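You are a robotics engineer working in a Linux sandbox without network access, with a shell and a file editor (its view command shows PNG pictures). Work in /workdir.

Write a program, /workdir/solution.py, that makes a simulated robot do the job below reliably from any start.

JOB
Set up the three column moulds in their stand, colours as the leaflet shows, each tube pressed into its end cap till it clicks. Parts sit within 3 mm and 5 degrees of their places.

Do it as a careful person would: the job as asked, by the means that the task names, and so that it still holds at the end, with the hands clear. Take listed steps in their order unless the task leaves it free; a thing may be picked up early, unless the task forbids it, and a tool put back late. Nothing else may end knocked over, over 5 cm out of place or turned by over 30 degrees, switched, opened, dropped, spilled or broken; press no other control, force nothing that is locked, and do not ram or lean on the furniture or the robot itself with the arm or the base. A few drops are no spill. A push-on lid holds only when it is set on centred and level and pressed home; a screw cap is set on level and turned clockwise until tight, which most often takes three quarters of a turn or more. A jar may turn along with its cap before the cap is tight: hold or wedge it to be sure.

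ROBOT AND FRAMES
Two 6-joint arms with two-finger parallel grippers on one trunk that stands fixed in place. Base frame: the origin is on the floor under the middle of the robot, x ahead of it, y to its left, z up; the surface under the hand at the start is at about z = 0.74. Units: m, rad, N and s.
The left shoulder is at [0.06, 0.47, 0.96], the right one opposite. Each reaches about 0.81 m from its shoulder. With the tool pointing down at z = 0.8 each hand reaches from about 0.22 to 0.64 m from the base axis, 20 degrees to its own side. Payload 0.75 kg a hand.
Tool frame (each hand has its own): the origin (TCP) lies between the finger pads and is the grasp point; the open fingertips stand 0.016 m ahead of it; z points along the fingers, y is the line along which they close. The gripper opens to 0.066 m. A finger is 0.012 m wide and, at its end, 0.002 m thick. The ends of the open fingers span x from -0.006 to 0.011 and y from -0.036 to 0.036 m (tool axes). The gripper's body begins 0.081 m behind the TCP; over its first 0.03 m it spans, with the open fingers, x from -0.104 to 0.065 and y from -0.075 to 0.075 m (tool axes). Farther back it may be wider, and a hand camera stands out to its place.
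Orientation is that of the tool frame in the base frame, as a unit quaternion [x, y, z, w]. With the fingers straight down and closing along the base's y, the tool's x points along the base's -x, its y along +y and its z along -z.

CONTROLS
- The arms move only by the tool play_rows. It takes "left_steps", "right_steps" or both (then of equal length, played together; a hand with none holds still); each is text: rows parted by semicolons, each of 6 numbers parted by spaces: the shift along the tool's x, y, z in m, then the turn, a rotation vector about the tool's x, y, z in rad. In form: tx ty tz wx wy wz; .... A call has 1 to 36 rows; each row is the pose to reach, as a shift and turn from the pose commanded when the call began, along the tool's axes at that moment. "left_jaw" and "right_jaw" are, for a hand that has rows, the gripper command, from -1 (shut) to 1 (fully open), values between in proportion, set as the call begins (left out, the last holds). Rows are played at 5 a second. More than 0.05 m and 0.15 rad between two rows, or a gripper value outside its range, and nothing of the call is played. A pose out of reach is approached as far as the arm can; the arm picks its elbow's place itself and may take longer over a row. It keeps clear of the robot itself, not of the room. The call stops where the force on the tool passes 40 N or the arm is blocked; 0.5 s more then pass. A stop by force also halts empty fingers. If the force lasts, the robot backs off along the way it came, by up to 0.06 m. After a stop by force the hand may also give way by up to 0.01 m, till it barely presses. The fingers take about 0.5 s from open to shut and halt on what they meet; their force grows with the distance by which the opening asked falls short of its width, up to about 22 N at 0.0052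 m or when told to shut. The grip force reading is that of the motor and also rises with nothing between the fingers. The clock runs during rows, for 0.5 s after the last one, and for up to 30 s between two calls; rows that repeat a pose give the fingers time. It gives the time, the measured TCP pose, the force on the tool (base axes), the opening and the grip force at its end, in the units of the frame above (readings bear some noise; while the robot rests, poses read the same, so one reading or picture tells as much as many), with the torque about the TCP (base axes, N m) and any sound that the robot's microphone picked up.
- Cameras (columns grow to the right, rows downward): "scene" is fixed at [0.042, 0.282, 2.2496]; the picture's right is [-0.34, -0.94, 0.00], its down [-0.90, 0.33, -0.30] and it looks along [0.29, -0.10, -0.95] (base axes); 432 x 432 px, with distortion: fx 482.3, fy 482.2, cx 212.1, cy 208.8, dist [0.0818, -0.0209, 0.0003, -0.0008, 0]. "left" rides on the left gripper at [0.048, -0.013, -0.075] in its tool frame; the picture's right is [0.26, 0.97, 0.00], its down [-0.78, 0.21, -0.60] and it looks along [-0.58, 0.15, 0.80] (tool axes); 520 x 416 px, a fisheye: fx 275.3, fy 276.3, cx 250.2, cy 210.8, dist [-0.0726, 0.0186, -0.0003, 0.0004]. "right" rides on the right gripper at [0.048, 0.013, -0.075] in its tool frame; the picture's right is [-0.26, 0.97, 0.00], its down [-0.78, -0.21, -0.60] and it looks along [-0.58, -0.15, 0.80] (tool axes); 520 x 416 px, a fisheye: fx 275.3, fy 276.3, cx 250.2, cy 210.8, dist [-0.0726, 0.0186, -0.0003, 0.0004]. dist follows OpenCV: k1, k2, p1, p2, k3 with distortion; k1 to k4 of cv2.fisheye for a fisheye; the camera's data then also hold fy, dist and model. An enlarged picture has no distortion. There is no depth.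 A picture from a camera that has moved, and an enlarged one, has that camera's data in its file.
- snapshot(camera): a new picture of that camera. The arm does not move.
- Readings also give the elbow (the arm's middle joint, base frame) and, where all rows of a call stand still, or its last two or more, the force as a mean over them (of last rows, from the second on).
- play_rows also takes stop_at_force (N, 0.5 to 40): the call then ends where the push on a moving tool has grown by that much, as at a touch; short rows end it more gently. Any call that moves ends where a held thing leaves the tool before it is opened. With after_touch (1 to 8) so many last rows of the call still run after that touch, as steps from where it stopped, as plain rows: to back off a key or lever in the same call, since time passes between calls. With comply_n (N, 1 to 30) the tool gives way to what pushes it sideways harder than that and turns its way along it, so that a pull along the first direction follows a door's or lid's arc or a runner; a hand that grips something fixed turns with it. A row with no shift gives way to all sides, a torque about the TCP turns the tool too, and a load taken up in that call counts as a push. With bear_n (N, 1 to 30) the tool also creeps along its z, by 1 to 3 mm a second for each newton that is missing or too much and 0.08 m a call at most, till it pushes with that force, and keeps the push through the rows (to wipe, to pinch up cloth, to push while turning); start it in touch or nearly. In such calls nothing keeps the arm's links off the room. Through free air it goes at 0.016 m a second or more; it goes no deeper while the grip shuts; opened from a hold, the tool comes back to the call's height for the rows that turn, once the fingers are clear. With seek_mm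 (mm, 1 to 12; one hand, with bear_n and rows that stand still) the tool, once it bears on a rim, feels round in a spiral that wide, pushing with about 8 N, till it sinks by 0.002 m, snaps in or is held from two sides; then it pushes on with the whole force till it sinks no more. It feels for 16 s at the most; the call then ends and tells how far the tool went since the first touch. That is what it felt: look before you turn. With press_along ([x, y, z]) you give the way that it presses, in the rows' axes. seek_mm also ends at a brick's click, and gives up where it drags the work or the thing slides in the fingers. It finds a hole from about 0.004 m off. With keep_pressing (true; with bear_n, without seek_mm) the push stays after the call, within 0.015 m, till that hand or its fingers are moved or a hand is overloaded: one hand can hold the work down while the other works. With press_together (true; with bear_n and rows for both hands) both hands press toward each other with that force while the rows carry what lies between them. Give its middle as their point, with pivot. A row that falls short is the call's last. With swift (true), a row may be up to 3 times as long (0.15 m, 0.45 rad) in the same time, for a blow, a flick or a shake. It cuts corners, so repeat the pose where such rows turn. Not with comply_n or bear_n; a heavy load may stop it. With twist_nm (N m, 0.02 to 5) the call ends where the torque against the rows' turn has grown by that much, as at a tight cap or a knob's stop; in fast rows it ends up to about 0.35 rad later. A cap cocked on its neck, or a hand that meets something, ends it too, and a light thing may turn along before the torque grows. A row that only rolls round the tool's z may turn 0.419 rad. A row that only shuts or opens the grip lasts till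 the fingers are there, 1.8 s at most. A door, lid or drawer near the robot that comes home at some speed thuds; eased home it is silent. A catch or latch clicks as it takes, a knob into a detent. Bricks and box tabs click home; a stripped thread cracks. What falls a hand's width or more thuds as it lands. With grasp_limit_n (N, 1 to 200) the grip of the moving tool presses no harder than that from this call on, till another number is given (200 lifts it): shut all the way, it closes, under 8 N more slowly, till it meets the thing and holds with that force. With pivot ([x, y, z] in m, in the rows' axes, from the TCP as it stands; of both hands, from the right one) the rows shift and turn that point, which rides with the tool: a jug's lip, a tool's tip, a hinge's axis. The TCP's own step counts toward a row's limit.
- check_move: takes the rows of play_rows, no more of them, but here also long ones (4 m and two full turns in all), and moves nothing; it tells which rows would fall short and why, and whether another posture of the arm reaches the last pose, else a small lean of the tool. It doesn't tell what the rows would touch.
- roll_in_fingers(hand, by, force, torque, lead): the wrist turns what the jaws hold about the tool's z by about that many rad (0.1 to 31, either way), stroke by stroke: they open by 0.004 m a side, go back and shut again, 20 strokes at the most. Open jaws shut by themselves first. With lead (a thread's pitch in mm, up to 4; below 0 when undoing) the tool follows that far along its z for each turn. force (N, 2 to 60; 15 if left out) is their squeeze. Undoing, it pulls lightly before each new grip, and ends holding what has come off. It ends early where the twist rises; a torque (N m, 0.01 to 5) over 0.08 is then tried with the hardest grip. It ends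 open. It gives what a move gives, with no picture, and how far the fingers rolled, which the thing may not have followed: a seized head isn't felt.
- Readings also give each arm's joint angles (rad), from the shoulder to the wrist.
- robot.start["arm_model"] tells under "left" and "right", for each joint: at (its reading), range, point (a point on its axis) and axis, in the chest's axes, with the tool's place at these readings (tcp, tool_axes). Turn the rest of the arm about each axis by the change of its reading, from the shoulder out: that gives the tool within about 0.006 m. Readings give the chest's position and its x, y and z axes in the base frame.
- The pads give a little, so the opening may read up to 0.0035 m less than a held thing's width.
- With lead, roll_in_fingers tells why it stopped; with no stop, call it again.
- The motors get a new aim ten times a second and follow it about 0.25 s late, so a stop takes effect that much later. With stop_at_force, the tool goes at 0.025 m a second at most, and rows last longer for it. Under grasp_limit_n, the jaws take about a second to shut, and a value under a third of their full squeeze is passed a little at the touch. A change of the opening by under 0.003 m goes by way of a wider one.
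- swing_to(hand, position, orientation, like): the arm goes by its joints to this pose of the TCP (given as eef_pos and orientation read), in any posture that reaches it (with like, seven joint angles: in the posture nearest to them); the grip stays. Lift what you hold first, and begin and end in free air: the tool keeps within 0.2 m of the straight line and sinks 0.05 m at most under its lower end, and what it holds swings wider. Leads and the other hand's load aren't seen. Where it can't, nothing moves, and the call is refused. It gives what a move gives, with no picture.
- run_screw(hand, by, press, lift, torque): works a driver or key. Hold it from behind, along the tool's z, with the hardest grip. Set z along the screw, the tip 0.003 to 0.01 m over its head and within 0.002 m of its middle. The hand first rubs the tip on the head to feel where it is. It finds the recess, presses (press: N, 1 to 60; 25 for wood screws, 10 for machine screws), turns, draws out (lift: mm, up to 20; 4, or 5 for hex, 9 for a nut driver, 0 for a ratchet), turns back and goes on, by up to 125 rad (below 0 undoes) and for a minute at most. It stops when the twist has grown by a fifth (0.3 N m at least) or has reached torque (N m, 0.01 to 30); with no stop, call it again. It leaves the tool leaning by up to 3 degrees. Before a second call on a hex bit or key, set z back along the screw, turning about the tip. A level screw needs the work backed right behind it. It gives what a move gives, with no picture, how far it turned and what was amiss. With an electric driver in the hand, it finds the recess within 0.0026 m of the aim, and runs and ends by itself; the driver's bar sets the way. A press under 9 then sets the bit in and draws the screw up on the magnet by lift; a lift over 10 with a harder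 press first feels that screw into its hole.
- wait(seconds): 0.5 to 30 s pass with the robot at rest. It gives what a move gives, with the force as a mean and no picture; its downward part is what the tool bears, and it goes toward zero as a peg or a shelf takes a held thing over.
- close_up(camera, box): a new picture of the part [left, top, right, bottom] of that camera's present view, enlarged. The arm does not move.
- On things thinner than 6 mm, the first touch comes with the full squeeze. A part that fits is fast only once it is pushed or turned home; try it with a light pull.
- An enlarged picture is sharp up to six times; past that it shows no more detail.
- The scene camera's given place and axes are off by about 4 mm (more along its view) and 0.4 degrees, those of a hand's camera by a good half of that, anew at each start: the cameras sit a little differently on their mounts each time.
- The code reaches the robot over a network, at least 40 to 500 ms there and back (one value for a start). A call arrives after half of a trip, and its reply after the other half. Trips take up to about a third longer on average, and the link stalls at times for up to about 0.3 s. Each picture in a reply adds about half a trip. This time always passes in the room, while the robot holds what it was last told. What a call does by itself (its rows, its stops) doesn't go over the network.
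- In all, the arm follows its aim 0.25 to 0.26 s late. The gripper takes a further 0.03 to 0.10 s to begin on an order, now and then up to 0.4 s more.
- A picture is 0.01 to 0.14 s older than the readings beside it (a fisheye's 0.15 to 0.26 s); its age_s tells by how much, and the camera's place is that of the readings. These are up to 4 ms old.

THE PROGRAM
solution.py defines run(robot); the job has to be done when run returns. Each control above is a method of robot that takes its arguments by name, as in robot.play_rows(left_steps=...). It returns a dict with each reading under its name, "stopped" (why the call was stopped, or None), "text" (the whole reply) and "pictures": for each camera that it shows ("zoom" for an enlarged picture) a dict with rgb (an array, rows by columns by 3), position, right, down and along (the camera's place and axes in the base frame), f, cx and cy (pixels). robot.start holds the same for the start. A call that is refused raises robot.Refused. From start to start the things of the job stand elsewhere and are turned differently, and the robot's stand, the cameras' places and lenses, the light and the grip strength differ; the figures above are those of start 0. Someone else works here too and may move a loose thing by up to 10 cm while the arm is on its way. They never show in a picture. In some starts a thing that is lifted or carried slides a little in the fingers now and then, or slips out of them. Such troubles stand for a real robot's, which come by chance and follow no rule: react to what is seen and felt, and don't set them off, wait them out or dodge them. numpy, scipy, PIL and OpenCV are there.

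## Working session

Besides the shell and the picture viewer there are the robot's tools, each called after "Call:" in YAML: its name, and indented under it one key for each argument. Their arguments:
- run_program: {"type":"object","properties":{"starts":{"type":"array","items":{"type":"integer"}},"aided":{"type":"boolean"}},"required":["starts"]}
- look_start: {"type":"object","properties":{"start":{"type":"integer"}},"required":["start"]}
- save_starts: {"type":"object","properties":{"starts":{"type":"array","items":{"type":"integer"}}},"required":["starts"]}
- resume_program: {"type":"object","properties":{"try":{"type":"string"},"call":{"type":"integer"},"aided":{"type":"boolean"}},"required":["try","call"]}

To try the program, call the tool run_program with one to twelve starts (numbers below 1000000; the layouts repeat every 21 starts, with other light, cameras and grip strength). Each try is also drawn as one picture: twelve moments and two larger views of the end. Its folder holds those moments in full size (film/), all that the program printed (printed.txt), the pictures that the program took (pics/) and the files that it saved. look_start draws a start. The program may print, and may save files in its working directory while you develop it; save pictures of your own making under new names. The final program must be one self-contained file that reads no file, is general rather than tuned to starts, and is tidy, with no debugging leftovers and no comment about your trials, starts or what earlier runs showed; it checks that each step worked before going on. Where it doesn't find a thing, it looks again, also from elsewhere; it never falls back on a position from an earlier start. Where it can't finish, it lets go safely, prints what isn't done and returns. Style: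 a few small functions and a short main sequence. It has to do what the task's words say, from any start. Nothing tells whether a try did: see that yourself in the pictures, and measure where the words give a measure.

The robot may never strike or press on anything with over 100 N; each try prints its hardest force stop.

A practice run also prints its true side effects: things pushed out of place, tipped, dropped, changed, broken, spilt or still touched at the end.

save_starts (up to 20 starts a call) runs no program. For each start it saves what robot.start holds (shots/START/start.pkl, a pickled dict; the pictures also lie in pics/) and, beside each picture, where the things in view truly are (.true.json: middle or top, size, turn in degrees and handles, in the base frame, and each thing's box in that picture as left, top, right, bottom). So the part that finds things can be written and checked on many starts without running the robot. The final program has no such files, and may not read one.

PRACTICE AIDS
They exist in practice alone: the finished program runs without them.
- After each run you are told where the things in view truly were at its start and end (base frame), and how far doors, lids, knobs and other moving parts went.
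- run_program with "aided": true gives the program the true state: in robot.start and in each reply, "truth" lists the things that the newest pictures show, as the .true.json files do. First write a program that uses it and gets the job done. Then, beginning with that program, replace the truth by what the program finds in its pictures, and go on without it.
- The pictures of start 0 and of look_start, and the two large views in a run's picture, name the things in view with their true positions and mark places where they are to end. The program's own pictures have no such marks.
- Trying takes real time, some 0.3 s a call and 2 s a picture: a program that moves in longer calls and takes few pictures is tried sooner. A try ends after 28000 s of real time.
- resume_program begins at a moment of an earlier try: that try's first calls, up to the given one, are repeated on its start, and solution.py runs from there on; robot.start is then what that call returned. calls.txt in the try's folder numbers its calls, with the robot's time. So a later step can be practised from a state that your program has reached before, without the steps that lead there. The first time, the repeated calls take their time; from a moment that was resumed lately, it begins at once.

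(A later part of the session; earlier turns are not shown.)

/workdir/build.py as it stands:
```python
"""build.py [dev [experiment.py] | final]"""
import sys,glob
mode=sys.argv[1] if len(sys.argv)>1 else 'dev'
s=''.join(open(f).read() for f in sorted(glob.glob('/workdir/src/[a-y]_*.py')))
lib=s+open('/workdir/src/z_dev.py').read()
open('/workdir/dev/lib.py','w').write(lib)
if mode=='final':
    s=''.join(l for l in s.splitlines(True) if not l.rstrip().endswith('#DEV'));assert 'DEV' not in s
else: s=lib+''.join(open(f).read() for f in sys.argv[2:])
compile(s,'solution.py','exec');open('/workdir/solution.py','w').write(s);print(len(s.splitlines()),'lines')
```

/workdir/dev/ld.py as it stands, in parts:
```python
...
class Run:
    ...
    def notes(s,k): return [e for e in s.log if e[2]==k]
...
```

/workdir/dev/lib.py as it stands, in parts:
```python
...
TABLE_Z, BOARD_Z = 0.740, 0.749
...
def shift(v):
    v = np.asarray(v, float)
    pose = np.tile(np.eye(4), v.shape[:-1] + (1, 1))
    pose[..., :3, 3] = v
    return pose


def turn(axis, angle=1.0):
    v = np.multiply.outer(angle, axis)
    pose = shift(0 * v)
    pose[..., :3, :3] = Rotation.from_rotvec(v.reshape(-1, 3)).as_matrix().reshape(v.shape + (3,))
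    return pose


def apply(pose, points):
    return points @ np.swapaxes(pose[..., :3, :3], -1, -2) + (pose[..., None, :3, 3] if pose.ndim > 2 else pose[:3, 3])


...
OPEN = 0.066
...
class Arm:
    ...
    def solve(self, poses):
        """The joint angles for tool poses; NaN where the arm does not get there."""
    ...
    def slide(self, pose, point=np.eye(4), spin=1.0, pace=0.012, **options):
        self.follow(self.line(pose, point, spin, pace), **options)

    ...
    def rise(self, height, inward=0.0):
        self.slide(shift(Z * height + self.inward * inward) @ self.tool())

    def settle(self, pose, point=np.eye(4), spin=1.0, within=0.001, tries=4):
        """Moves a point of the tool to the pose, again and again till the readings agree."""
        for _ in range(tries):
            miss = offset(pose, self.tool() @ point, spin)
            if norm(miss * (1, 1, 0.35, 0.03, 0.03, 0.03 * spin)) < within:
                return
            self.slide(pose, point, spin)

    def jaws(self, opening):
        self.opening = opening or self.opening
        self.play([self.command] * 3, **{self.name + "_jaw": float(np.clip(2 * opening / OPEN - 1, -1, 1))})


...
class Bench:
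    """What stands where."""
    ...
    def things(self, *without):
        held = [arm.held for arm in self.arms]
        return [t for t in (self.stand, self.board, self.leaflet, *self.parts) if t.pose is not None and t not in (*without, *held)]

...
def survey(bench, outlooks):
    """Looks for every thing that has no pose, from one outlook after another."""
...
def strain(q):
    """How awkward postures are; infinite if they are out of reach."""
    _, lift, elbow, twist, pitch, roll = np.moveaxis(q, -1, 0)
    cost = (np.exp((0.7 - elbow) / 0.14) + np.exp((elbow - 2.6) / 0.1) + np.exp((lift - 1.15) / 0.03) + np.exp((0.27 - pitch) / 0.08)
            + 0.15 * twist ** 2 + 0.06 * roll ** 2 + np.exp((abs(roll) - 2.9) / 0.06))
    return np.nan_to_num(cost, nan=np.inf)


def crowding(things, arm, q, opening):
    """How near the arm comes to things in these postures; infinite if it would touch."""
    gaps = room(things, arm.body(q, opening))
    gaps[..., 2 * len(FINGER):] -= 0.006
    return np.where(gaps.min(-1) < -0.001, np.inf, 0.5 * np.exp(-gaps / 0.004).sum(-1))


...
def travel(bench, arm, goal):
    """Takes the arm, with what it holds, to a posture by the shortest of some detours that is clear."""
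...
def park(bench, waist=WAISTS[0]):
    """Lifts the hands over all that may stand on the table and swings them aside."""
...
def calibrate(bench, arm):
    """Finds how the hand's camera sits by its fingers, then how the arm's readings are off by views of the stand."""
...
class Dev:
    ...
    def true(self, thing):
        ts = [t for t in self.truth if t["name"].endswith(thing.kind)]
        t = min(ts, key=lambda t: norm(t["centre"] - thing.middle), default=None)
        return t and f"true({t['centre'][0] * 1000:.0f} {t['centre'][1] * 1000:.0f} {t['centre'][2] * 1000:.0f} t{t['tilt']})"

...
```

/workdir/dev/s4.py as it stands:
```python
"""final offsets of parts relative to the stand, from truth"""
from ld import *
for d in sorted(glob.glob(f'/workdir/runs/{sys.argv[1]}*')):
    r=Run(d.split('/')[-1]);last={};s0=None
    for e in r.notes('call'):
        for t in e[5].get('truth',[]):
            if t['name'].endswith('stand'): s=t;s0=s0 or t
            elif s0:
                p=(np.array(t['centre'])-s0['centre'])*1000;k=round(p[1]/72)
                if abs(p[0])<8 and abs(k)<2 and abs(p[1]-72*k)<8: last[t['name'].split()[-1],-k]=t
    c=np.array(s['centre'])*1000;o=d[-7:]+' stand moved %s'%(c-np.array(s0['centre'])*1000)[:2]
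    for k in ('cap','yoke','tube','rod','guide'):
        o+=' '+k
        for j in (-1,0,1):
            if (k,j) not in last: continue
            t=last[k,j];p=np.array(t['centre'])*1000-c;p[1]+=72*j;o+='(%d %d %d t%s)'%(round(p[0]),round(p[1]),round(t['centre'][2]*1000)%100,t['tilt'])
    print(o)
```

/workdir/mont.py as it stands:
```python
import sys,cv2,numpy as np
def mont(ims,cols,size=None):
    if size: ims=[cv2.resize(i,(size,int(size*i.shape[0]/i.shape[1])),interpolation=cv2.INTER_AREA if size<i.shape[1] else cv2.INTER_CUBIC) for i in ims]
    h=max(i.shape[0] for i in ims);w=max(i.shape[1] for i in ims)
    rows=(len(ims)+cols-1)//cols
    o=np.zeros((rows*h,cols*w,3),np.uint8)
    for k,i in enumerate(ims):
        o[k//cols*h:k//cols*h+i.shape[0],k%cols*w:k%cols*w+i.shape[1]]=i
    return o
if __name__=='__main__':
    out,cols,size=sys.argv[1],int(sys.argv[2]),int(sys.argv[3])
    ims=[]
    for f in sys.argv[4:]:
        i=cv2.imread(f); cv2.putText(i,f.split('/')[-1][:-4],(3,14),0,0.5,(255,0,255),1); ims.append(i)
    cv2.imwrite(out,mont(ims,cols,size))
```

```bash
cd /workdir/dev && export OMP_NUM_THREADS=1; for r in 019 020 024 027; do python3 s4.py $r; done; python3 - <<'E'
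import json
t=json.load(open('/workdir/shots/0/pics/000_scene.true.json'))
print(json.dumps(t)[:2500])
E
```

```text
tart100 stand moved [0. 0.] cap(0 0 71 t0)(0 0 71 t0)(1 1 71 t0) yoke(0 0 23 t0) tube(0 0 18 t0)(0 0 18 t0)(1 1 18 t0) rod(1 1 38 t0)(1 0 38 t0)(1 2 38 t0) guide(1 0 76 t0)(1 -1 76 t0)(1 1 76 t0)
tart102 stand moved [0. 0.] cap(-1 0 71 t0)(-1 1 71 t0)(0 0 71 t0) yoke(0 0 23 t0) tube(-1 0 18 t0)(-1 1 18 t0)(0 0 18 t0) rod(-2 -1 38 t0)(-2 1 38 t0)(0 0 38 t0) guide(-2 0 76 t0)(-1 1 76 t0)(0 0 76 t0)
tart103 stand moved [0. 0.] cap(0 1 71 t0)(1 1 71 t0)(1 1 71 t0) yoke(1 1 23 t0) tube(0 1 18 t0)(1 1 18 t0)(1 1 18 t0) rod(0 2 38 t0)(1 2 38 t0)(1 2 38 t0) guide(0 2 76 t0)(1 1 76 t0)(1 1 76 t0)
start87 stand moved [ 0. -1.] cap(0 1 71 t0)(1 0 71 t0)(1 1 71 t0) yoke(0 0 23 t0) tube(0 1 18 t0)(1 0 18 t0)(1 1 18 t0) rod(-1 1 38 t0)(2 1 38 t0)(0 1 38 t0) guide(-1 1 76 t0)(2 0 76 t0)(0 1 76 t0)
start88 stand moved [1. 0.] cap(-1 1 71 t0)(-1 1 71 t0)(-1 1 71 t0) yoke(-1 1 23 t0) tube(-1 1 18 t0)(-1 1 18 t0)(-1 1 18 t0) rod(-1 1 38 t0)(-1 2 38 t0)(-3 1 38 t0) guide(-1 1 76 t0)(-1 1 76 t0)(-2 1 76 t0)
start92 stand moved [ 1. -1.] cap(-1 -1 71 t0)(0 1 71 t0)(0 0 71 t0) yoke(0 0 23 t0) tube(-1 -1 18 t0)(0 1 18 t0)(0 0 18 t0) rod(-1 0 38 t0)(0 2 38 t0)(0 1 38 t0) guide(-1 0 76 t0)(0 2 76 t0)(0 1 76 t0)
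start95 stand moved [1. 0.] cap(0 0 71 t0)(1 0 71 t0)(0 0 71 t0) yoke(0 0 23 t0) tube(0 0 18 t0)(1 0 18 t0)(0 0 18 t0) rod(0 0 38 t0)(2 0 38 t0)(1 0 38 t0) guide(0 0 76 t0)(1 0 76 t0)(1 -1 76 t0)
start98 stand moved [0. 0.] cap(-1 0 71 t0)(-1 0 71 t0)(-1 0 71 t0) yoke(-1 1 23 t0) tube(-1 0 18 t0)(-1 0 18 t0)(-1 0 18 t0) rod(-1 0 38 t0)(-2 1 38 t0)(-1 0 38 t0) guide(-1 0 76 t0)(-1 0 76 t0)(-1 0 76 t0)
tart105 stand moved [1. 0.] cap(0 -1 71 t0)(-1 -2 71 t0)(0 0 71 t0) yoke(0 -1 23 t0) tube(0 -1 18 t0)(-1 -2 18 t0)(0 0 18 t0) rod(0 -2 38 t0)(-1 -1 38 t0)(1 -1 38 t0) guide(1 -1 76 t0)(0 -2 76 t0)(-1 -1 76 t0)
tart106 stand moved [0. 0.] cap(0 -1 71 t0)(-1 0 71 t0)(0 0 71 t0) yoke(0 -1 23 t0) tube(0 -1 18 t0)(-1 0 18 t0)(0 0 18 t0) rod(-2 -1 38 t0)(-2 0 38 t0)(0 1 38 t0) guide(-1 0 76 t0)(-1 0 76 t0)(-1 0 76 t0)
tart108 stand moved [1. 0.] cap(0 1 71 t0)(1 0 71 t0)(1 0 71 t0) yoke(0 1 23 t0) tube(0 1 18 t0)(1 0 18 t0)(1 0 18 t0) rod(0 1 38 t0)(0 2 38 t0)(2 1 38 t0) guide(0 1 76 t0)(1 1 76 t0)(1 1 76 t0)
tart111 stand moved [ 1. -1.] cap(0 0 71 t0)(-1 1 71 t0)(-1 1 71 t0) yoke(0 0 23 t0) tube(0 0 18 t0)(-1 1 18 t0)(-1 1 18 t0) rod(1 1 38 t0)(-2 2 38 t0)(0 2 38 t0) guide(0 1 76 t0)(-1 2 76 t0)(0 1 76 t0)
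tart114 stand moved [0. 0.] cap(0 1 71 t0)(-1 1 71 t0)(-1 1 71 t0) yoke(0 1 23 t0) tube(0 1 18 t0)(-1 1 18 t0)(-1 1 18 t0) rod(-1 1 38 t0)(0 1 38 t0)(-1 1 38 t0) guide(0 1 76 t0)(0 1 76 t0)(-2 1 76 t0)
tart117 stand moved [0. 0.] cap(0 -1 71 t0)(0 0 71 t0)(0 -1 71 t0) yoke(0 0 23 t0) tube(0 -1 18 t0)(0 0 18 t0)(0 -1 18 t0) rod(0 -1 38 t0)(1 0 38 t0)(1 -1 38 t0) guide(0 0 76 t0)(0 0 76 t0)(1 -1 76 t0)
tart119 stand moved [0. 0.] cap(0 0 71 t0)(0 1 71 t0)(-1 1 71 t0) yoke(-1 1 23 t0) tube(0 0 18 t0)(0 1 18 t0)(-1 1 18 t0) rod(-1 0 38 t0)(0 2 38 t0)(-2 2 38 t0) guide(0 0 76 t0)(0 1 76 t0)(-1 1 76 t0)
tart122 stand moved [0. 0.] cap(-1 -1 71 t0)(-1 0 71 t0)(0 0 71 t0) yoke(-1 0 23 t0) tube(-1 -1 18 t0)(-1 0 18 t0)(0 0 18 t0) rod(-2 -1 38 t0)(-1 0 38 t0)(-1 0 38 t0) guide(-1 -1 76 t0)(-1 0 76 t0)(0 -1 76 t0)
tart124 stand moved [0. 0.] cap(0 0 71 t0)(1 0 71 t0)(-1 0 71 t0) yoke(0 0 23 t0) tube(0 0 18 t0)(1 0 18 t0)(-1 0 18 t0) rod(-1 0 38 t0)(1 0 38 t0)(0 -1 38 t0) guide(0 0 76 t0)(1 -1 76 t0)(-1 0 76 t0)
tart125 stand moved [0. 0.] cap(0 1 71 t0)(-1 1 71 t0)(-1 -1 71 t0) yoke(-1 0 23 t0) tube(0 1 18 t0)(-1 1 18 t0)(-1 -1 18 t0) rod(0 2 38 t0)(0 0 38 t0)(-2 -1 38 t0) guide(0 1 76 t0)(-1 0 76 t0)(-1 -1 76 t0)
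tart143 stand moved [-1. -1.] cap(1 0 71 t0)(1 0 71 t0)(1 1 71 t0) yoke(0 0 23 t0) tube(1 0 18 t0)(1 1 18 t0) rod guide
tart144 stand moved [1. 0.] cap(-1 0 71 t0)(0 -1 71 t0)(0 0 71 t0) yoke(-1 0 23 t0) tube(-1 0 18 t0)(0 -1 18 t0)(0 0 18 t0) rod(-2 2 38 t0) guide
tart145 stand moved [0. 0.] cap(0 0 71 t0)(1 -1 71 t0)(0 -1 71 t0) yoke(1 -1 23 t0) tube(0 0 18 t0)(1 -1 18 t0)(0 -1 18 t0) rod(0 0 38 t0)(2 0 38 t0)(1 -2 38 t0) guide(-1 1 76 t0)(1 0 76 t0)(1 -2 76 t0)
tart146 stand moved [ 0. -1.] cap(1 1 71 t0)(1 -1 71 t0)(1 0 71 t0) yoke tube rod guide
tart147 stand moved [0. 1.] cap(0 -1 71 t0)(-1 0 71 t0)(-1 0 71 t0) yoke(-1 -1 23 t0) tube(0 -1 18 t0)(-1 0 18 t0)(-1 0 18 t0) rod(0 -1 38 t0)(-1 0 38 t0)(-1 0 38 t0) guide(0 -1 76 t0)(-2 0 76 t0)(-1 0 76 t0)
tart148 stand moved [-1.  0.] cap(0 0 71 t0)(0 0 71 t0)(0 -1 71 t0) yoke(0 0 23 t0) tube(0 0 18 t0)(0 0 18 t0)(0 -1 18 t0) rod(-1 -1 38 t0)(-1 0 38 t0)(-1 -1 38 t0) guide(-1 0 76 t0)(0 0 76 t0)(0 -1 76 t0)
tart149 stand moved [-1.  1.] cap(1 1 71 t0)(0 0 71 t0)(0 1 71 t0) yoke(0 0 23 t0) tube(1 1 18 t0)(0 0 18 t0)(0 1 18 t0) rod(2 1 38 t0)(0 1 38 t0)(-1 1 38 t0) guide(1 1 76 t0)(0 0 76 t0)(0 1 76 t0)
tart150 stand moved [ 1. -1.] cap(1 -1 71 t0)(0 -1 71 t0)(0 -1 71 t0) yoke tube rod guide
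tart151 stand moved [0. 0.] cap(0 0 71 t0)(0 -1 71 t0)(1 -1 71 t0) yoke tube rod guide
tart152 stand moved [1. 0.] cap(-1 0 71 t0)(0 0 71 t0)(1 1 71 t0) yoke(0 0 23 t0) tube(-1 0 18 t0)(0 0 18 t0)(1 1 18 t0) rod(-1 0 38 t0)(0 -1 38 t0)(2 0 38 t0) guide(-1 0 76 t0)(-1 -1 76 t0)(2 1 76 t0)
tart157 stand moved [0. 0.] cap yoke tube rod guide
tart161 stand moved [0. 0.] cap yoke tube rod guide
start98 stand moved [0. 0.] cap yoke tube rod guide
{"time_s": 0.0, "things": [{"name": "yoke", "centre": [0.397, 0.12, 0.765], "size": [0.31, 0.068, 0.012], "yaw": -90.0, "tilt": 0, "foot_top_z": [0.759, 0.771], "box": [174, 214, 268, 256]}, {"name": "end cap", "centre": [0.397, 0.335, 0.761], "size": [0.057, 0.057, 0.024], "yaw": -90.0, "tilt": 0, "foot_top_z": [0.749, 0.773], "box": [156, 249, 167, 267]}, {"name": "pull-through rod", "centre": [0.462, -0.184, 0.824], "size": [0.042, 0.042, 0.15], "yaw": -102.0, "tilt": 0, "foot_top_z": [0.749, 0.899], "box": [294, 170, 310, 193]}, {"name": "rod guide", "centre": [0.472, -0.376, 0.75], "size": [0.055, 0.055, 0.021], "yaw": 19.0, "tilt": 0, "foot_top_z": [0.74, 0.761], "box": [344, 157, 363, 175]}, {"name": "end cap", "centre": [0.397, 0.421, 0.761], "size": [0.057, 0.057, 0.024], "yaw": -90.0, "tilt": 0, "foot_top_z": [0.749, 0.773], "box": [121, 258, 136, 277]}, {"name": "pull-through rod", "centre": [0.586, -0.074, 0.824], "size": [0.042, 0.042, 0.15], "yaw": 91.0, "tilt": 0, "foot_top_z": [0.749, 0.899], "box": [249, 146, 262, 171]}, {"name": "rod guide", "centre": [0.31, 0.029, 0.754], "size": [0.055, 0.055, 0.021], "yaw": -112.0, "tilt": 11, "foot_top_z": [0.737, 0.771], "box": [249, 242, 267, 260]}, {"name": "end cap", "centre": [0.378, 0.53, 0.761], "size": [0.057, 0.057, 0.024], "yaw": -121.0, "tilt": 0, "foot_top_z": [0.749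, 0.773], "box": [88, 276, 108, 296]}, {"name": "pull-through rod", "centre": [0.38, -0.179, 0.824], "size": [0.042, 0.042, 0.15], "yaw": -141.0, "tilt": 0, "foot_top_z": [0.749, 0.899], "box": [308, 194, 320, 215]}, {"name": "rod guide", "centre": [0.608, -0.2, 0.759], "size": [0.055, 0.055, 0.021], "yaw": 102.0, "tilt": 0, "foot_top_z": [0.749, 0.77], "box": [280, 138, 298, 154]}, {"name": "mould tube", "centre": [0.542, 0.335, 0.804], "size": [0.055, 0.055, 0.11], "yaw": 90.0, "tilt": 0, "foot_top_z": [0.749, 0.859], "box": [130, 198, 147, 219]}, {"name": "mould tube", "centre": [0.545, 0.454, 0.804], "size": [0.055, 0.055, 0.11], "yaw": 87.0, "tilt": 0, "foot_top_z": [0.749, 0.859], "box": [90, 210, 115, 236]}, {"name": "mould tube", "centre": [0.53, 0.619, 0.795], "size": [0.055, 0.055, 0.11], "yaw": 7.0, "tilt": 0, "foot_top_z": [0.74, 0.85], "box": [38, 234, 67, 259]}, {"name": "column mould board", "centre": [0.482, 0.12, 0.749], "size": [0.85, 0.3, 0.019], "yaw": -90.0, "tilt": 0, "foot_top_z": [0.74, 0.759], "box": [73, 133, 338, 302]}, {"name": "column stand", "centre": [0.552, 0.12, 0.793], "size": [0.31, 0.11, 0.08
```

View /workdir/runs/033_start1055/film.png

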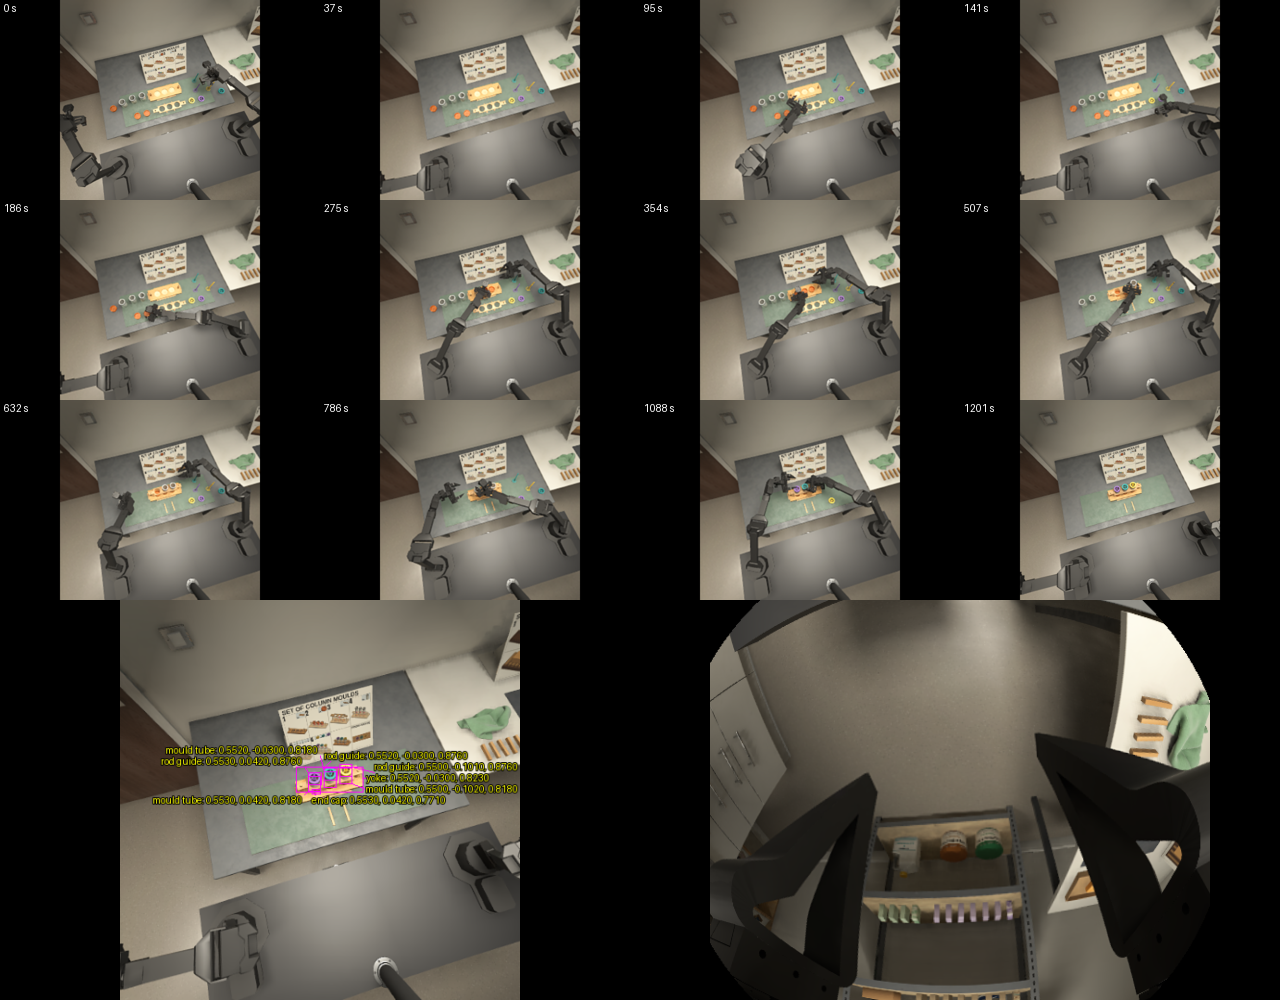

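```bash
cd /workdir && cat > dev/xpush.py <<'E'


def experiment(robot):
    bench = Bench(robot)
    c = np.array(next(t for t in robot.start["truth"] if t["name"].endswith("stand"))["centre"])
    arm = bench.arms[0]
    park(bench)
    post = np.array([c[0], c[1] + 0.135, BOARD_Z + 0.045])
    bearing = np.arctan2(*(post - arm.shoulder)[1::-1])
    pose = shift(post) @ turn(Z, bearing) @ turn(Y, np.pi - 0.5)
    travel(bench, arm, arm.solve(shift(Z * 0.1) @ pose))
    arm.settle(pose, within=0.003)
    arm.jaws(0)
    arm.slide(shift(Y * 0.035) @ pose, pace=0.003, free=False)
    arm.jaws(OPEN)
    arm.rise(0.1)
    park(bench)
E
python3 build.py dev dev/xpush.py
```

```text
1461 lines
```

Call:
run_program:
  starts: [0]
  aided: true

```text
start 0: the program ran to its end; ended at 28 s after 7 calls; force stops 1, the hardest at 45 N; side effects: none; picture: runs/034_start0/film.png
truly, at the start (base frame, m): yoke middle [0.397, 0.12, 0.765], turned -90.0 degrees; end cap middle [0.397, 0.335, 0.761], turned -90.0 degrees; pull-through rod middle [0.462, -0.184, 0.824], turned -102.0 degrees; rod guide middle [0.472, -0.376, 0.75], turned 19.0 degrees; end cap middle [0.397, 0.421, 0.761], turned -90.0 degrees; pull-through rod middle [0.586, -0.074, 0.824], turned 91.0 degrees; rod guide middle [0.31, 0.029, 0.754], turned -112.0 degrees; end cap middle [0.378, 0.53, 0.761], turned -121.0 degrees; pull-through rod middle [0.38, -0.179, 0.824], turned -141.0 degrees; rod guide middle [0.608, -0.2, 0.759], turned 102.0 degrees; mould tube middle [0.542, 0.335, 0.804], turned 90.0 degrees; mould tube middle [0.545, 0.454, 0.804], turned 87.0 degrees; mould tube middle [0.53, 0.619, 0.795], turned 7.0 degrees; column mould board middle [0.482,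 0.12, 0.749], turned -90.0 degrees; column stand middle [0.552, 0.12, 0.793], turned -90.0 degrees; leaflet middle [0.772, 0.211, 0.873], turned -83.0 degrees
truly, at the end (base frame, m): yoke middle [0.397, 0.12, 0.765], turned -90.0 degrees; end cap middle [0.397, 0.335, 0.761], turned -90.0 degrees; pull-through rod middle [0.462, -0.184, 0.824], turned -102.0 degrees; rod guide middle [0.472, -0.376, 0.75], turned 19.0 degrees; end cap middle [0.397, 0.421, 0.761], turned -90.0 degrees; pull-through rod middle [0.586, -0.074, 0.824], turned 91.0 degrees; rod guide middle [0.31, 0.029, 0.754], turned -112.0 degrees; end cap middle [0.378, 0.53, 0.761], turned -121.0 degrees; pull-through rod middle [0.38, -0.179, 0.824], turned -141.0 degrees; rod guide middle [0.608, -0.2, 0.759], turned 102.0 degrees; mould tube middle [0.548, 0.334, 0.806], turned 88.0 degrees; mould tube middle [0.545, 0.454, 0.804], turned 87.0 degrees; mould tube middle [0.53, 0.619, 0.795], turned 7.0 degrees; column stand middle [0.552, 0.12, 0.793], turned -90.0 degrees; column mould board middle [0.482, 0.12, 0.749], turned -90.0 degrees; leaflet middle [0.772, 0.211, 0.873], turned -83.0 degrees
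^
  File "solution.py", line 576, in slide
    self.follow(self.line(pose, point, spin, pace), **options)
    ~~~~~~~~~~~^^^^^^^^^^^^^^^^^^^^^^^^^^^^^^^^^^^^^^^^^^^^^^^
  File "solution.py", line 551, in follow
    self.play([*commands, commands[-1], commands[-1], resting[-1]], **options)
    ~~~~~~~~~^^^^^^^^^^^^^^^^^^^^^^^^^^^^^^^^^^^^^^^^^^^^^^^^^^^^^^^^^^^^^^^^^
  File "solution.py", line 531, in play
    raise Setback(f"the {self.name} arm was {reply['stopped'] or 'at the end of its reach'}")
<run_path>.Setback: the left arm was stopped in row 5 (left hand): the force on the tool passed its limit at 45 N (the readings are from after the stop); the commanded pose is now the measured one
```

```bash
cd /workdir && cat > dev/xpush.py <<'E'


def experiment(robot):
    bench = Bench(robot)
    survey(bench, from_above)
    arm = bench.arms[0]
    calibrate(bench, arm)
    post = apply(bench.stand.pose, np.array([0, 0.135, 0.055]))
    bearing = np.arctan2(*(post - arm.shoulder)[1::-1])
    poses = np.array([shift(post) @ turn(Z, bearing + s) @ turn(Y, np.pi - lean) @ turn(Z, roll) for s in (-0.5, 0, 0.5) for lean in (0.1, 0.3, 0.5) for roll in (-1.5, -0.7, 0, 0.7, 1.5)])
    q = arm.solve(poses)
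    ok = np.isfinite(strain(q))
    poses, q = poses[ok], q[ok]
    pose = poses[np.argmin(strain(q) + crowding(bench.things(bench.stand), arm, q, OPEN))]
    travel(bench, arm, arm.solve(shift(Z * 0.08) @ pose))
    arm.settle(pose, within=0.003)
    arm.jaws(0)
    arm.slide(shift(Y * -0.035) @ pose, pace=0.003, free=False)
    arm.jaws(OPEN)
    arm.rise(0.08)
    park(bench)
E
python3 build.py dev dev/xpush.py
```

```text
1465 lines
```

Call:
run_program:
  starts: [0]
  aided: true

```text
start 0: the program ran to its end; ended at 112 s after 38 calls; force stops 0; side effects: none; picture: runs/035_start0/film.png
truly, at the start (base frame, m): yoke middle [0.397, 0.12, 0.765], turned -90.0 degrees; end cap middle [0.397, 0.335, 0.761], turned -90.0 degrees; pull-through rod middle [0.462, -0.184, 0.824], turned -102.0 degrees; rod guide middle [0.472, -0.376, 0.75], turned 19.0 degrees; end cap middle [0.397, 0.421, 0.761], turned -90.0 degrees; pull-through rod middle [0.586, -0.074, 0.824], turned 91.0 degrees; rod guide middle [0.31, 0.029, 0.754], turned -112.0 degrees; end cap middle [0.378, 0.53, 0.761], turned -121.0 degrees; pull-through rod middle [0.38, -0.179, 0.824], turned -141.0 degrees; rod guide middle [0.608, -0.2, 0.759], turned 102.0 degrees; mould tube middle [0.542, 0.335, 0.804], turned 90.0 degrees; mould tube middle [0.545, 0.454, 0.804], turned 87.0 degrees; mould tube middle [0.53, 0.619, 0.795], turned 7.0 degrees; column mould board middle [0.482, 0.12, 0.749], turned -90.0 degrees; column stand middle [0.552, 0.12, 0.793], turned -90.0 degrees; leaflet middle [0.772, 0.211, 0.873], turned -83.0 degrees
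truly, at the end (base frame, m): yoke middle [0.397, 0.12, 0.765], turned -90.0 degrees; end cap middle [0.397, 0.335, 0.761], turned -90.0 degrees; pull-through rod middle [0.462, -0.184, 0.824], turned -102.0 degrees; rod guide middle [0.472, -0.376, 0.75], turned 19.0 degrees; end cap middle [0.397, 0.421, 0.761], turned -90.0 degrees; pull-through rod middle [0.586, -0.074, 0.824], turned 90.0 degrees; rod guide middle [0.31, 0.029, 0.751], turned -112.0 degrees; end cap middle [0.378, 0.53, 0.761], turned -121.0 degrees; pull-through rod middle [0.38, -0.179, 0.824], turned -141.0 degrees; rod guide middle [0.608, -0.2, 0.759], turned 102.0 degrees; mould tube middle [0.542, 0.335, 0.804], turned 90.0 degrees; mould tube middle [0.546, 0.454, 0.804], turned 87.0 degrees; mould tube middle [0.53, 0.619, 0.795], turned 7.0 degrees; column stand middle [0.552, 0.121, 0.793], turned -90.0 degrees; column mould board middle [0.482, 0.12, 0.749], turned -90.0 degrees; leaflet middle [0.772, 0.211, 0.873], turned -83.0 degrees
~~~~~~~^^^^^^^^^^^^^^^^^^^^^^^^^^^^^^^^^^^^^^^^^^^^^^^^^^
  File "solution.py", line 576, in slide
    self.follow(self.line(pose, point, spin, pace), **options)
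    ~~~~~~~~~~~^^^^^^^^^^^^^^^^^^^^^^^^^^^^^^^^^^^^^^^^^^^^^^^
  File "solution.py", line 551, in follow
    self.play([*commands, commands[-1], commands[-1], resting[-1]], **options)
    ~~~~~~~~~^^^^^^^^^^^^^^^^^^^^^^^^^^^^^^^^^^^^^^^^^^^^^^^^^^^^^^^^^^^^^^^^^
  File "solution.py", line 531, in play
    raise Setback(f"the {self.name} arm was {reply['stopped'] or 'at the end of its reach'}")
<run_path>.Setback: the left arm was stopped in row 12 (left hand): the held thing left the tool; the commanded pose is now the measured one
```

```bash
cd /workdir && tail -12 runs/035_start0/calls.txt | cut -c1-200; tail -22 runs/035_start0/trace.txt | cut -c1-200 | head -8; ls runs/035_start0/film; cd dev; python3 - <<'E'
from ld import *
r=Run('035_start0')
for e in r.notes('call')[-6:]:
    d=e[5]
    print(e[0],e[3],d.get('left_eef_pos'),d.get('left_wrist_force'),d.get('left_gripper_width'))
E
```

```text
27 57.4 s close_up
28 67.4 s play_rows
29 70.0 s play_rows
30 70.3 s close_up
31 80.4 s play_rows
32 87.4 s play_rows
33 87.7 s close_up
34 97.9 s play_rows
35 104.0 s play_rows
36 106.8 s play_rows
37 108.6 s play_rows
38 111.7 s play_rows
#30 z25 70s/89 travel left spare 1.35
#33 z26 87s/103 steady 26 left s0.93 n469 <0.5 0.2 0.8|-0.4 -0.1 -0.2>
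#33 z26 87s/103 travel left spare 0.13
#38 z26 112s/120 REPLY play_rows stopped in row 12 (left hand): the held thing left the tool; the commanded pose is now the measured one ['stopped in row 12 (left hand): the held thing left the tool; 
#38 z26 112s/120 Traceback (most recent call last):
  File "solution.py", line 1438, in run
    (globals().get("experiment") or job)(spy)
    ~~~~~~~~~~~~~~~~~~~~~~~~~~~~~~~~~~~~^^^^^
00_0s.png
01_7s.png
02_22s.png
03_29s.png
04_35s.png
05_48s.png
06_57s.png
07_80s.png
08_87s.png
09_98s.png
10_112s.png
11_112s.png
33 close_up None None None
34 play_rows [0.5043, 0.2334, 0.9424] [-3.0, 2.5, -0.2] 0.0661
35 play_rows [0.5511, 0.2582, 0.8828] [1.2, 0.7, 0.1] 0.0661
36 play_rows [0.5515, 0.2583, 0.8022] [-1.9, 0.7, -1.2] 0.0661
37 play_rows [0.5514, 0.2584, 0.8023] [-0.8, -0.6, 1.3] 0.0231
38 play_rows [0.5517, 0.2309, 0.8021] [0.6, 0.2, -0.3] 0.0
```

View /workdir/runs/035_start0/film.png

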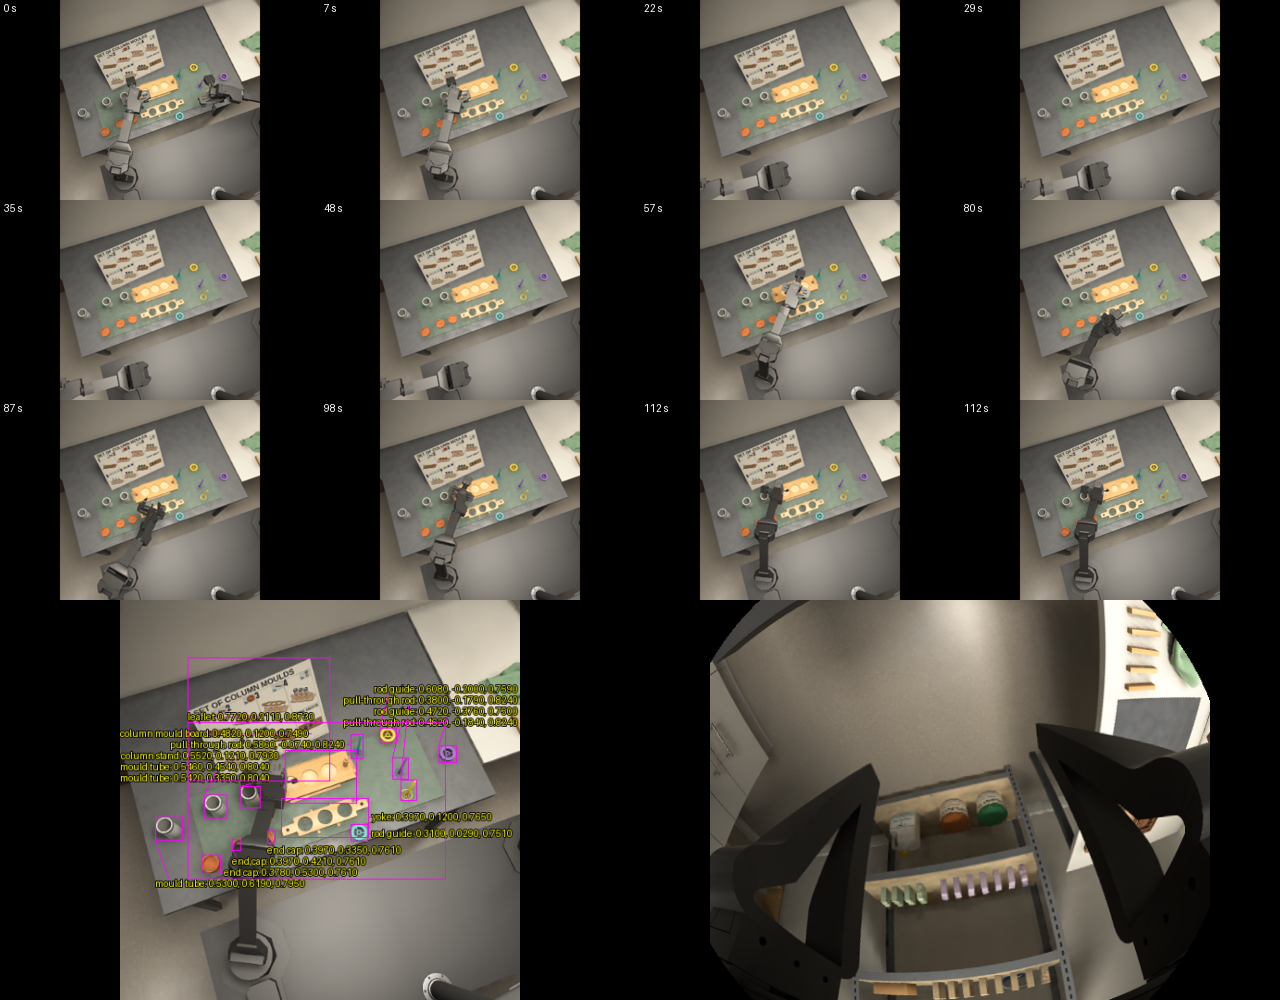

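```bash
cd /workdir; python3 build.py final; awk '{n=length($0); if(n>120)a++; if(n>130)b++; if(n>140)c++} END{print a,b,c}' solution.py; grep -n '#DEV' src/[a-f]*.py | cut -c1-210; python3 -c "import black" ; python3 -c "import yapf"; python3 -c "import autopep8"; cat dev/sub.py
```

```text
1306 lines
64 24 7
src/b_vision.py:146:    DEV.fit(view, thing, best, screens)  #DEV
src/b_vision.py:158:        DEV.say("  view", view.lens.get("number"), thing, fit, offset(fit.pose, thing.pose))  #DEV
src/c_arm.py:85:        DEV.note("sight", self.name, self.q, camera_pose @ inv(self.mount))  #DEV
src/c_arm.py:149:        begin = self.q  #DEV
src/c_arm.py:155:        DEV.note("follow", self.name, path[-1], path[-1] - begin, miss, resting[-1] - path[-1], self.friction + DRAG * levers[-1], difference(self.tool(), self.tool(path[-1])), free)  #DEV
src/d_bench.py:144:        DEV.say("    try", thing, fit, stance[2:])  #DEV
src/d_bench.py:149:    best.pose is None or DEV.fit(view, thing.at(best.pose), best, [])  #DEV
src/d_bench.py:150:    DEV.say("inspect", thing, best)  #DEV
src/d_bench.py:191:        DEV.say("waist", waist, (unseen == 1).mean().round(2))  #DEV
src/d_bench.py:218:        DEV.say("SURVEY missing", *bench.missing())  #DEV
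src/d_bench.py:233:        DEV.say("leaflet", hints.round(2).tolist())  #DEV
src/e_plan.py:122:    DEV.say("plan", part, plan)  #DEV
src/e_plan.py:159:    DEV.say("travel", arm.name, "spare %.2f" % best[0])  #DEV
src/e_plan.py:199:            DEV.say("fingers", fit)  #DEV
src/e_plan.py:213:    DEV.say("steady", view.lens.get("number"), arm.name, "s%.2f n%d" % fit[1:3], difference(pose @ inv(arm.mount), arm.tool()))  #DEV
src/f_job.py:18:    DEV.say("vantages", len(options))  #DEV
src/f_job.py:36:        DEV.say("  target", view.lens.get("number"), target, seen, difference(seen.pose @ inv(target.pose) @ mouth, mouth))  #DEV
src/f_job.py:43:            DEV.say("OFF", part, target.kind, difference(pose, mouth), DEV.true(part))  #DEV
src/f_job.py:58:    DEV.say("PLACED", part, pose is not None and offset(pose, seat), DEV.true(part.at(seat)))  #DEV
src/f_job.py:77:    DEV.say("eyed", part, fit, difference(fit.pose, part.pose))  #DEV
src/f_job.py:96:    DEV.say("shut %.4f" % arm.width, difference(arm.tool(), part.pose @ hold))  #DEV
src/f_job.py:144:            DEV.say("DEEPER", offset(part.pose, mouth))  #DEV
src/f_job.py:149:        DEV.say("MISSED", part, target.kind)  #DEV
src/f_job.py:159:        DEV.say("press", depth, offset(arm.tool() @ arm.grip, seat))  #DEV
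src/f_job.py:249:            DEV.say("SETBACK", setback)  #DEV
src/f_job.py:252:        DEV.state(bench)  #DEV
src/f_job.py:261:            if any(part.slot == slot for part in parts): continue  #DEV
src/f_job.py:272:        DEV.state(bench)  #DEV
src/f_job.py:275:        DEV.say("GIVEUP", reason, traceback.format_exc())  #DEV
import re
def sub(f,a,b):
    f='/workdir/src/'+f;s=open(f).read();assert s.count(a)==1,(f,s.count(a),a);open(f,'w').write(s.replace(a,b))
def put(f,name,new):
    """replace a def (top level or method) by name"""
    f='/workdir/src/'+f;L=open(f).read().split('\n')
    i=[k for k,l in enumerate(L) if re.match(r'\s*def '+name+r'\(',l)];assert len(i)==1,(f,name,i);i=i[0]
    ind=len(L[i])-len(L[i].lstrip());j=i+1
    while j<len(L) and (not L[j].strip() or len(L[j])-len(L[j].lstrip())>ind): j+=1
    if new:
        while not L[j-1].strip(): j-=1
    open(f,'w').write('\n'.join(L[:i]+(new.strip('\n').split('\n') if new else [])+L[j:]))Traceback (most recent call last):
  File "<string>", line 1, in <module>
    import black
ModuleNotFoundError: No module named 'black'
Traceback (most recent call last):
  File "<string>", line 1, in <module>
    import yapf
ModuleNotFoundError: No module named 'yapf'
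Traceback (most recent call last):
  File "<string>", line 1, in <module>
    import autopep8
ModuleNotFoundError: No module named 'autopep8'
```

```bash
cd /workdir && awk 'length($0)>120 && $0 !~ /#DEV$/ {print substr(FILENAME,5,1) FNR "|" $0}' src/[a-f]*.py
```

```text
a33|    "guide": [Solid(8, 21, 27.5, [(0, 18.05)], rims=[21]), Solid(0, 8, 21.3, [(0, 18.05)], rims=[0]), Solid(6, 21, 8.2, [(0, 5)])],
a38|    "finger": [Solid(z, z + 19, (8 + 0.37 * (5 - z), 3 + 0.2 * (5 - z)), y=2.5 + 0.2 * (5 - z)) for z in (-2, -21, -40, -59)],
a41|        ((-22.2, 38.7, -45), (-0.8, 33, 15.8)), ((-0.8, 33, 15.8), (9, 33.3, 16.6)), ((9, 33.3, 16.6), (16.7, 50.4, -22)))],
a168|            hit &= ~((np.hypot(ends[..., 0], ends[..., 1] - y) < radius + skin) & (ends[..., 2] > s.floor - skin)).all(0)
a187|            beside = np.hypot(x, y - s.y) - max(s.size, 10) if np.isscalar(s.size) else np.maximum(abs(x) - s.size[0], abs(y - s.y) - s.size[1])
a204|            points += [ring_points((0, s.y, z), s.size)[0][::4] for z in np.linspace(s.z0, s.z1, (s.z1 - s.z0) // 15 + 2)]
b5|# Hue in degrees (from, to), least saturation and brightness, and the saturation up to which a glaring pixel counts anyway.
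b75|        a, b, c = (cv2.remap(self.tones, np.float32(grid + k * along), None, cv2.INTER_CUBIC, borderMode=cv2.BORDER_REPLICATE)
b119|    small = cv2.GaussianBlur(cv2.resize(view.tones, None, fx=scale, fy=scale, interpolation=cv2.INTER_AREA), (0, 0), 0.6)
b121|    field = np.dstack([(gx * gx - gy * gy).sum(2), (2 * gx * gy).sum(2)]) / ((gx * gx + gy * gy).sum(2, keepdims=True) + 400)
b135|        _, score, _, at = cv2.minMaxLoc(cv2.matchTemplate(field[v:v + h + 2 * r, u:u + w + 2 * r], template, cv2.TM_CCORR))
b152|    lead = max((locate(view, thing, slack, spread, screens, variants, 2) for view in views), key=lambda fit: fit.share * fit.count, default=None)
b157|        fit, depth = locate(view, thing.at(lead.pose), slack / 2, 0.003, screens), np.r_[0.004 * (thing.middle - view.eye), 0, 0, 0]
b160|            weights.append((2 * fit.share - 0.8) ** 3 * inv(2 * fit.doubt + np.outer(depth, depth) + np.diag(loose(0.0003, 0.002) ** 2)))
b171|    return [np.r_[sight * d, unit(sight) * a] for d in np.arange(-depth, depth + 0.001, 0.03) for a in np.arange(-roll, roll + 0.001, 0.02)]
c46|        elbow = shift(self.shoulder) @ turn(Z, q[0]) @ turn(Y, q[1] + ELBOW_CRANK) @ shift(Z * UPPER_ARM) @ turn(Y, q[2] - ELBOW_CRANK)
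c72|        bend = np.arccos(np.clip((x * x + y * y + z * z - UPPER_ARM ** 2 - FOREARM ** 2) / (2 * UPPER_ARM * FOREARM), -1, 1))
c76|        twist, pitch, roll = np.arctan2(m[..., 1, 2], m[..., 0, 2]), np.arccos(m[..., 2, 2].clip(-1, 1)), np.arctan2(m[..., 2, 1], -m[..., 2, 0])
c77|        fine = ((bend > 0.2) & (bend < 2.5) & (np.hypot(x, y) > 0.19) & (lift < 1.39) & (abs(twist) < 2.9) & (abs(roll) < 3)
c84|        self.sightings = [s for s in self.sightings if abs(s[0] - self.q).max() > 0.1] + [(self.q, camera_pose @ inv(self.mount))]
c158|            self.friction = (self.friction + leads[-1] * miss * (0.1, 0.25, 0.06, 0.03, 0.06, 0.03)).clip(-0.2 * DRAG, 0.013)
c181|        """Lowers what it holds from one height over the mouth to the other, circling by the easy joints to find its way in."""
c185|        sweep = np.interp(rows, (2, 6, 28, 32), (0, 0.6 * width, width, 0)) * (0.65 * np.exp(0.8j * rows) + 0.35 * np.exp(0.35j * rows))
d12|Stance = namedtuple("Stance", "trust attitudes sway lift", defaults=(0.002, 0))  # give or take sway, about lift over the ground
d22|        self.stand, self.board, self.leaflet = Thing("stand", "wooden"), Thing("board", "green"), Thing("leaflet", "white")
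d33|        return [t for t in (self.stand, self.board, self.leaflet, *self.parts) if t.pose is not None and t not in (*without, *held)]
d40|        return replace(self.stand, riders=[t.at(inv(self.stand.pose) @ t.pose) for t in self.parts if t.slot is not None])
d57|        floor = np.full(len(points), {"stand": BOARD_Z, "yoke": BOARD_Z + 0.01, "leaflet": BOARD_Z}.get(thing.kind, TABLE_Z))
d73|        askew = [[turn(v[3:]) for v in leans(*angles, count=32)[1:]] for angles in np.arange(1, 16).reshape(5, 3) * np.pi / 16]
d77|    odd = [Stance(0.85, level, lift=lift) for lift in (0.03, 0.06, 0.09, 0.12)] + [Stance(0.85, some, 0.2, 0.005) for some in askew]
d82|    """Scored poses at which the thing's outline and colour show in a wide view; once upset, it may lie, also on the stand."""
d91|    attitudes = [a for stance in stances(thing.kind)[:None if upset else 1] if not stance.lift for a in stance.attitudes]
d131|    slack, screens = (0.03, 0.03, 0.0002 + stance.lift, stance.sway, stance.sway, 0.2), [t for t in bench.things() if t.kind in ROUND]
d139|    """Fits the thing in a close view of the spot; a less likely stance has to fit much better, and the colour has to agree."""
d145|        fit = fit._replace(share=fit.share * np.clip(fit.count / 50, 0, 1) * stance.trust * colour_agrees(view, mask, thing.at(fit.pose)))
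d157|    best, taken, tried = Fit(None, 0.55 + 0.09 * bench.whim()), [t.middle for t in bench.things() if t.kind in ROUND], []
d180|    body = np.vstack([p for arm, q in postures.items() for p in (arm.body(q), np.linspace(arm.shoulder, arm.links(q)[0][:3, 3]))])
d200|        for spot in (apply(bench.board.pose, np.array([x, arm.side * y, 0])) for y in (0.45, 0.15) for x in (-0.1, 0.15)):
d227|    moulds = apply(bench.leaflet.pose, np.array([block((-97, -77), (y - 10, y + 10), (0, 0), 1) for y in (-130, -151, -172)]) * MM)
d230|        r, g, b = cv2.split(np.log(cv2.remap(cv2.blur(view.rgb, (3, 3)), np.float32(view.project(moulds)), None, cv2.INTER_LINEAR) + 5.0))
e15|ON_BOARD, BEFORE_BOARD = (-118, 118), (-183, -183)  # where parts may be set down between two moves, in mm from the board's middle
e33|    cost = (np.exp((0.7 - elbow) / 0.14) + np.exp((elbow - 2.6) / 0.1) + np.exp((lift - 1.15) / 0.03) + np.exp((0.27 - pitch) / 0.08)
e63|    ends = [shift(np.outer((0, 0.5, 1), Z * headroom(bench, part, pose)))[:, None] @ pose @ spins for pose in (start, shift(Z * 0.002) @ goal)]
e89|    cost = np.max([abs(norm((spots - arm.shoulder)[:, :2], axis=1) - 0.45) for arm in arms], axis=0) + 0.2 * np.exp(-space / 0.02)
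e98|    """The part's next move: into its goal, else upright to where a hand can take it on, else laid so that it can be stood up."""
e110|        return best(plan_move(bench, near, part, pose, upright) for upright in free_poses(bench, part, [near], np.eye(4), 2))
e116|            plan = best([plan, *(by_way_of(pose, finish) for pose in free_poses(bench, part, (near, far), np.eye(4), 4, strip))])
e119|        plan = best(by_way_of(pose, stand_up) for attitude in lying for pose in free_poses(bench, part, [near], attitude, 2))
e129|    lengths = [max(norm(difference(a, b)[:3]) / 0.034, norm(p - q) / 0.15, 0.01) for a, b, p, q in zip(tools, tools[1:], corners, corners[1:])]
e144|        return np.minimum(room(things, points).min(1), other.query(points[:, ::3], distance_upper_bound=0.08)[0].min(1) - 0.03)
e148|        moves = [Z * up + inward * back for up in (0, 0.03, 0.06, 0.1, 0.15, 0.21) for back in (0, 0.05, 0.13) if up or back]
e178|    stances = [(lean, 0) for lean in (0.15, 0.3, 0.45, 0.6)] + [(lean, roll) for lean in (0.85, 1.0, 1.15) for roll in (-2.8, 2.8)]
e179|    q = arm.solve(np.array([shift(target) @ turn(Z, bearing + side) @ turn(Y, np.pi - lean) @ turn(Z, roll) @ shift(-arm.mount[:3, 3] - reach * sight)
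e183|    return q[(room(bench.things(), points).min(1) > 0.025) & (cKDTree(busy).query(points, distance_upper_bound=0.1)[0].min(1) > 0.065)]
e192|        chosen.append(options[np.argmax(norm(options[:, None] - chosen, axis=2).min(1) - 9 * (options[:, 5] * arm.side < -2))])
e210|    for spread, slack, depth, roll in [(0.045, loose(0.02, 0.1), 0.06, 0.12)] * rough + [(0.01, loose(0.003, 0.01), 0, 0)]:
f10|    options = vantages(bench, watcher, part.pose[:3, 3], np.add((0.16, 0.2, 0.25, 0.31, 0.39), 0.6 * extent(part.kind)), busy)
f23|    """The views of both hands' cameras, set right by the stand in them; the scene camera stands in for one that fails."""
f49|    return part.pose is not None and abs(offset(part.pose, seat) / loose(0.006, 0.055, 0.005 if part.kind == "rod" else 0.002)).max() < 1
f56|    pose = triangulate(both_views(bench, part, part.middle), part, loose(0.002, sway), 0.008, bench.screens(part), leans(2 * sway))
f76|    fit = max((locate(view, guess, slack, spread, bench.screens(part), variants) for guess in guesses), key=lambda fit: fit.count)
f126|        target = next(t for t in (bench.stand, *bench.parts) if t.kind == kind and (t.slot == slot or kind not in ROUND))
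f166|    """Threads the held part while the other hand watches; gives where to push it so that the parts' plays don't add up."""
f262|            install(bench, [part for part in parts if part.slot is None and (part.colour == colours[slot] or part.colour not in PAINTS)], slot)
```

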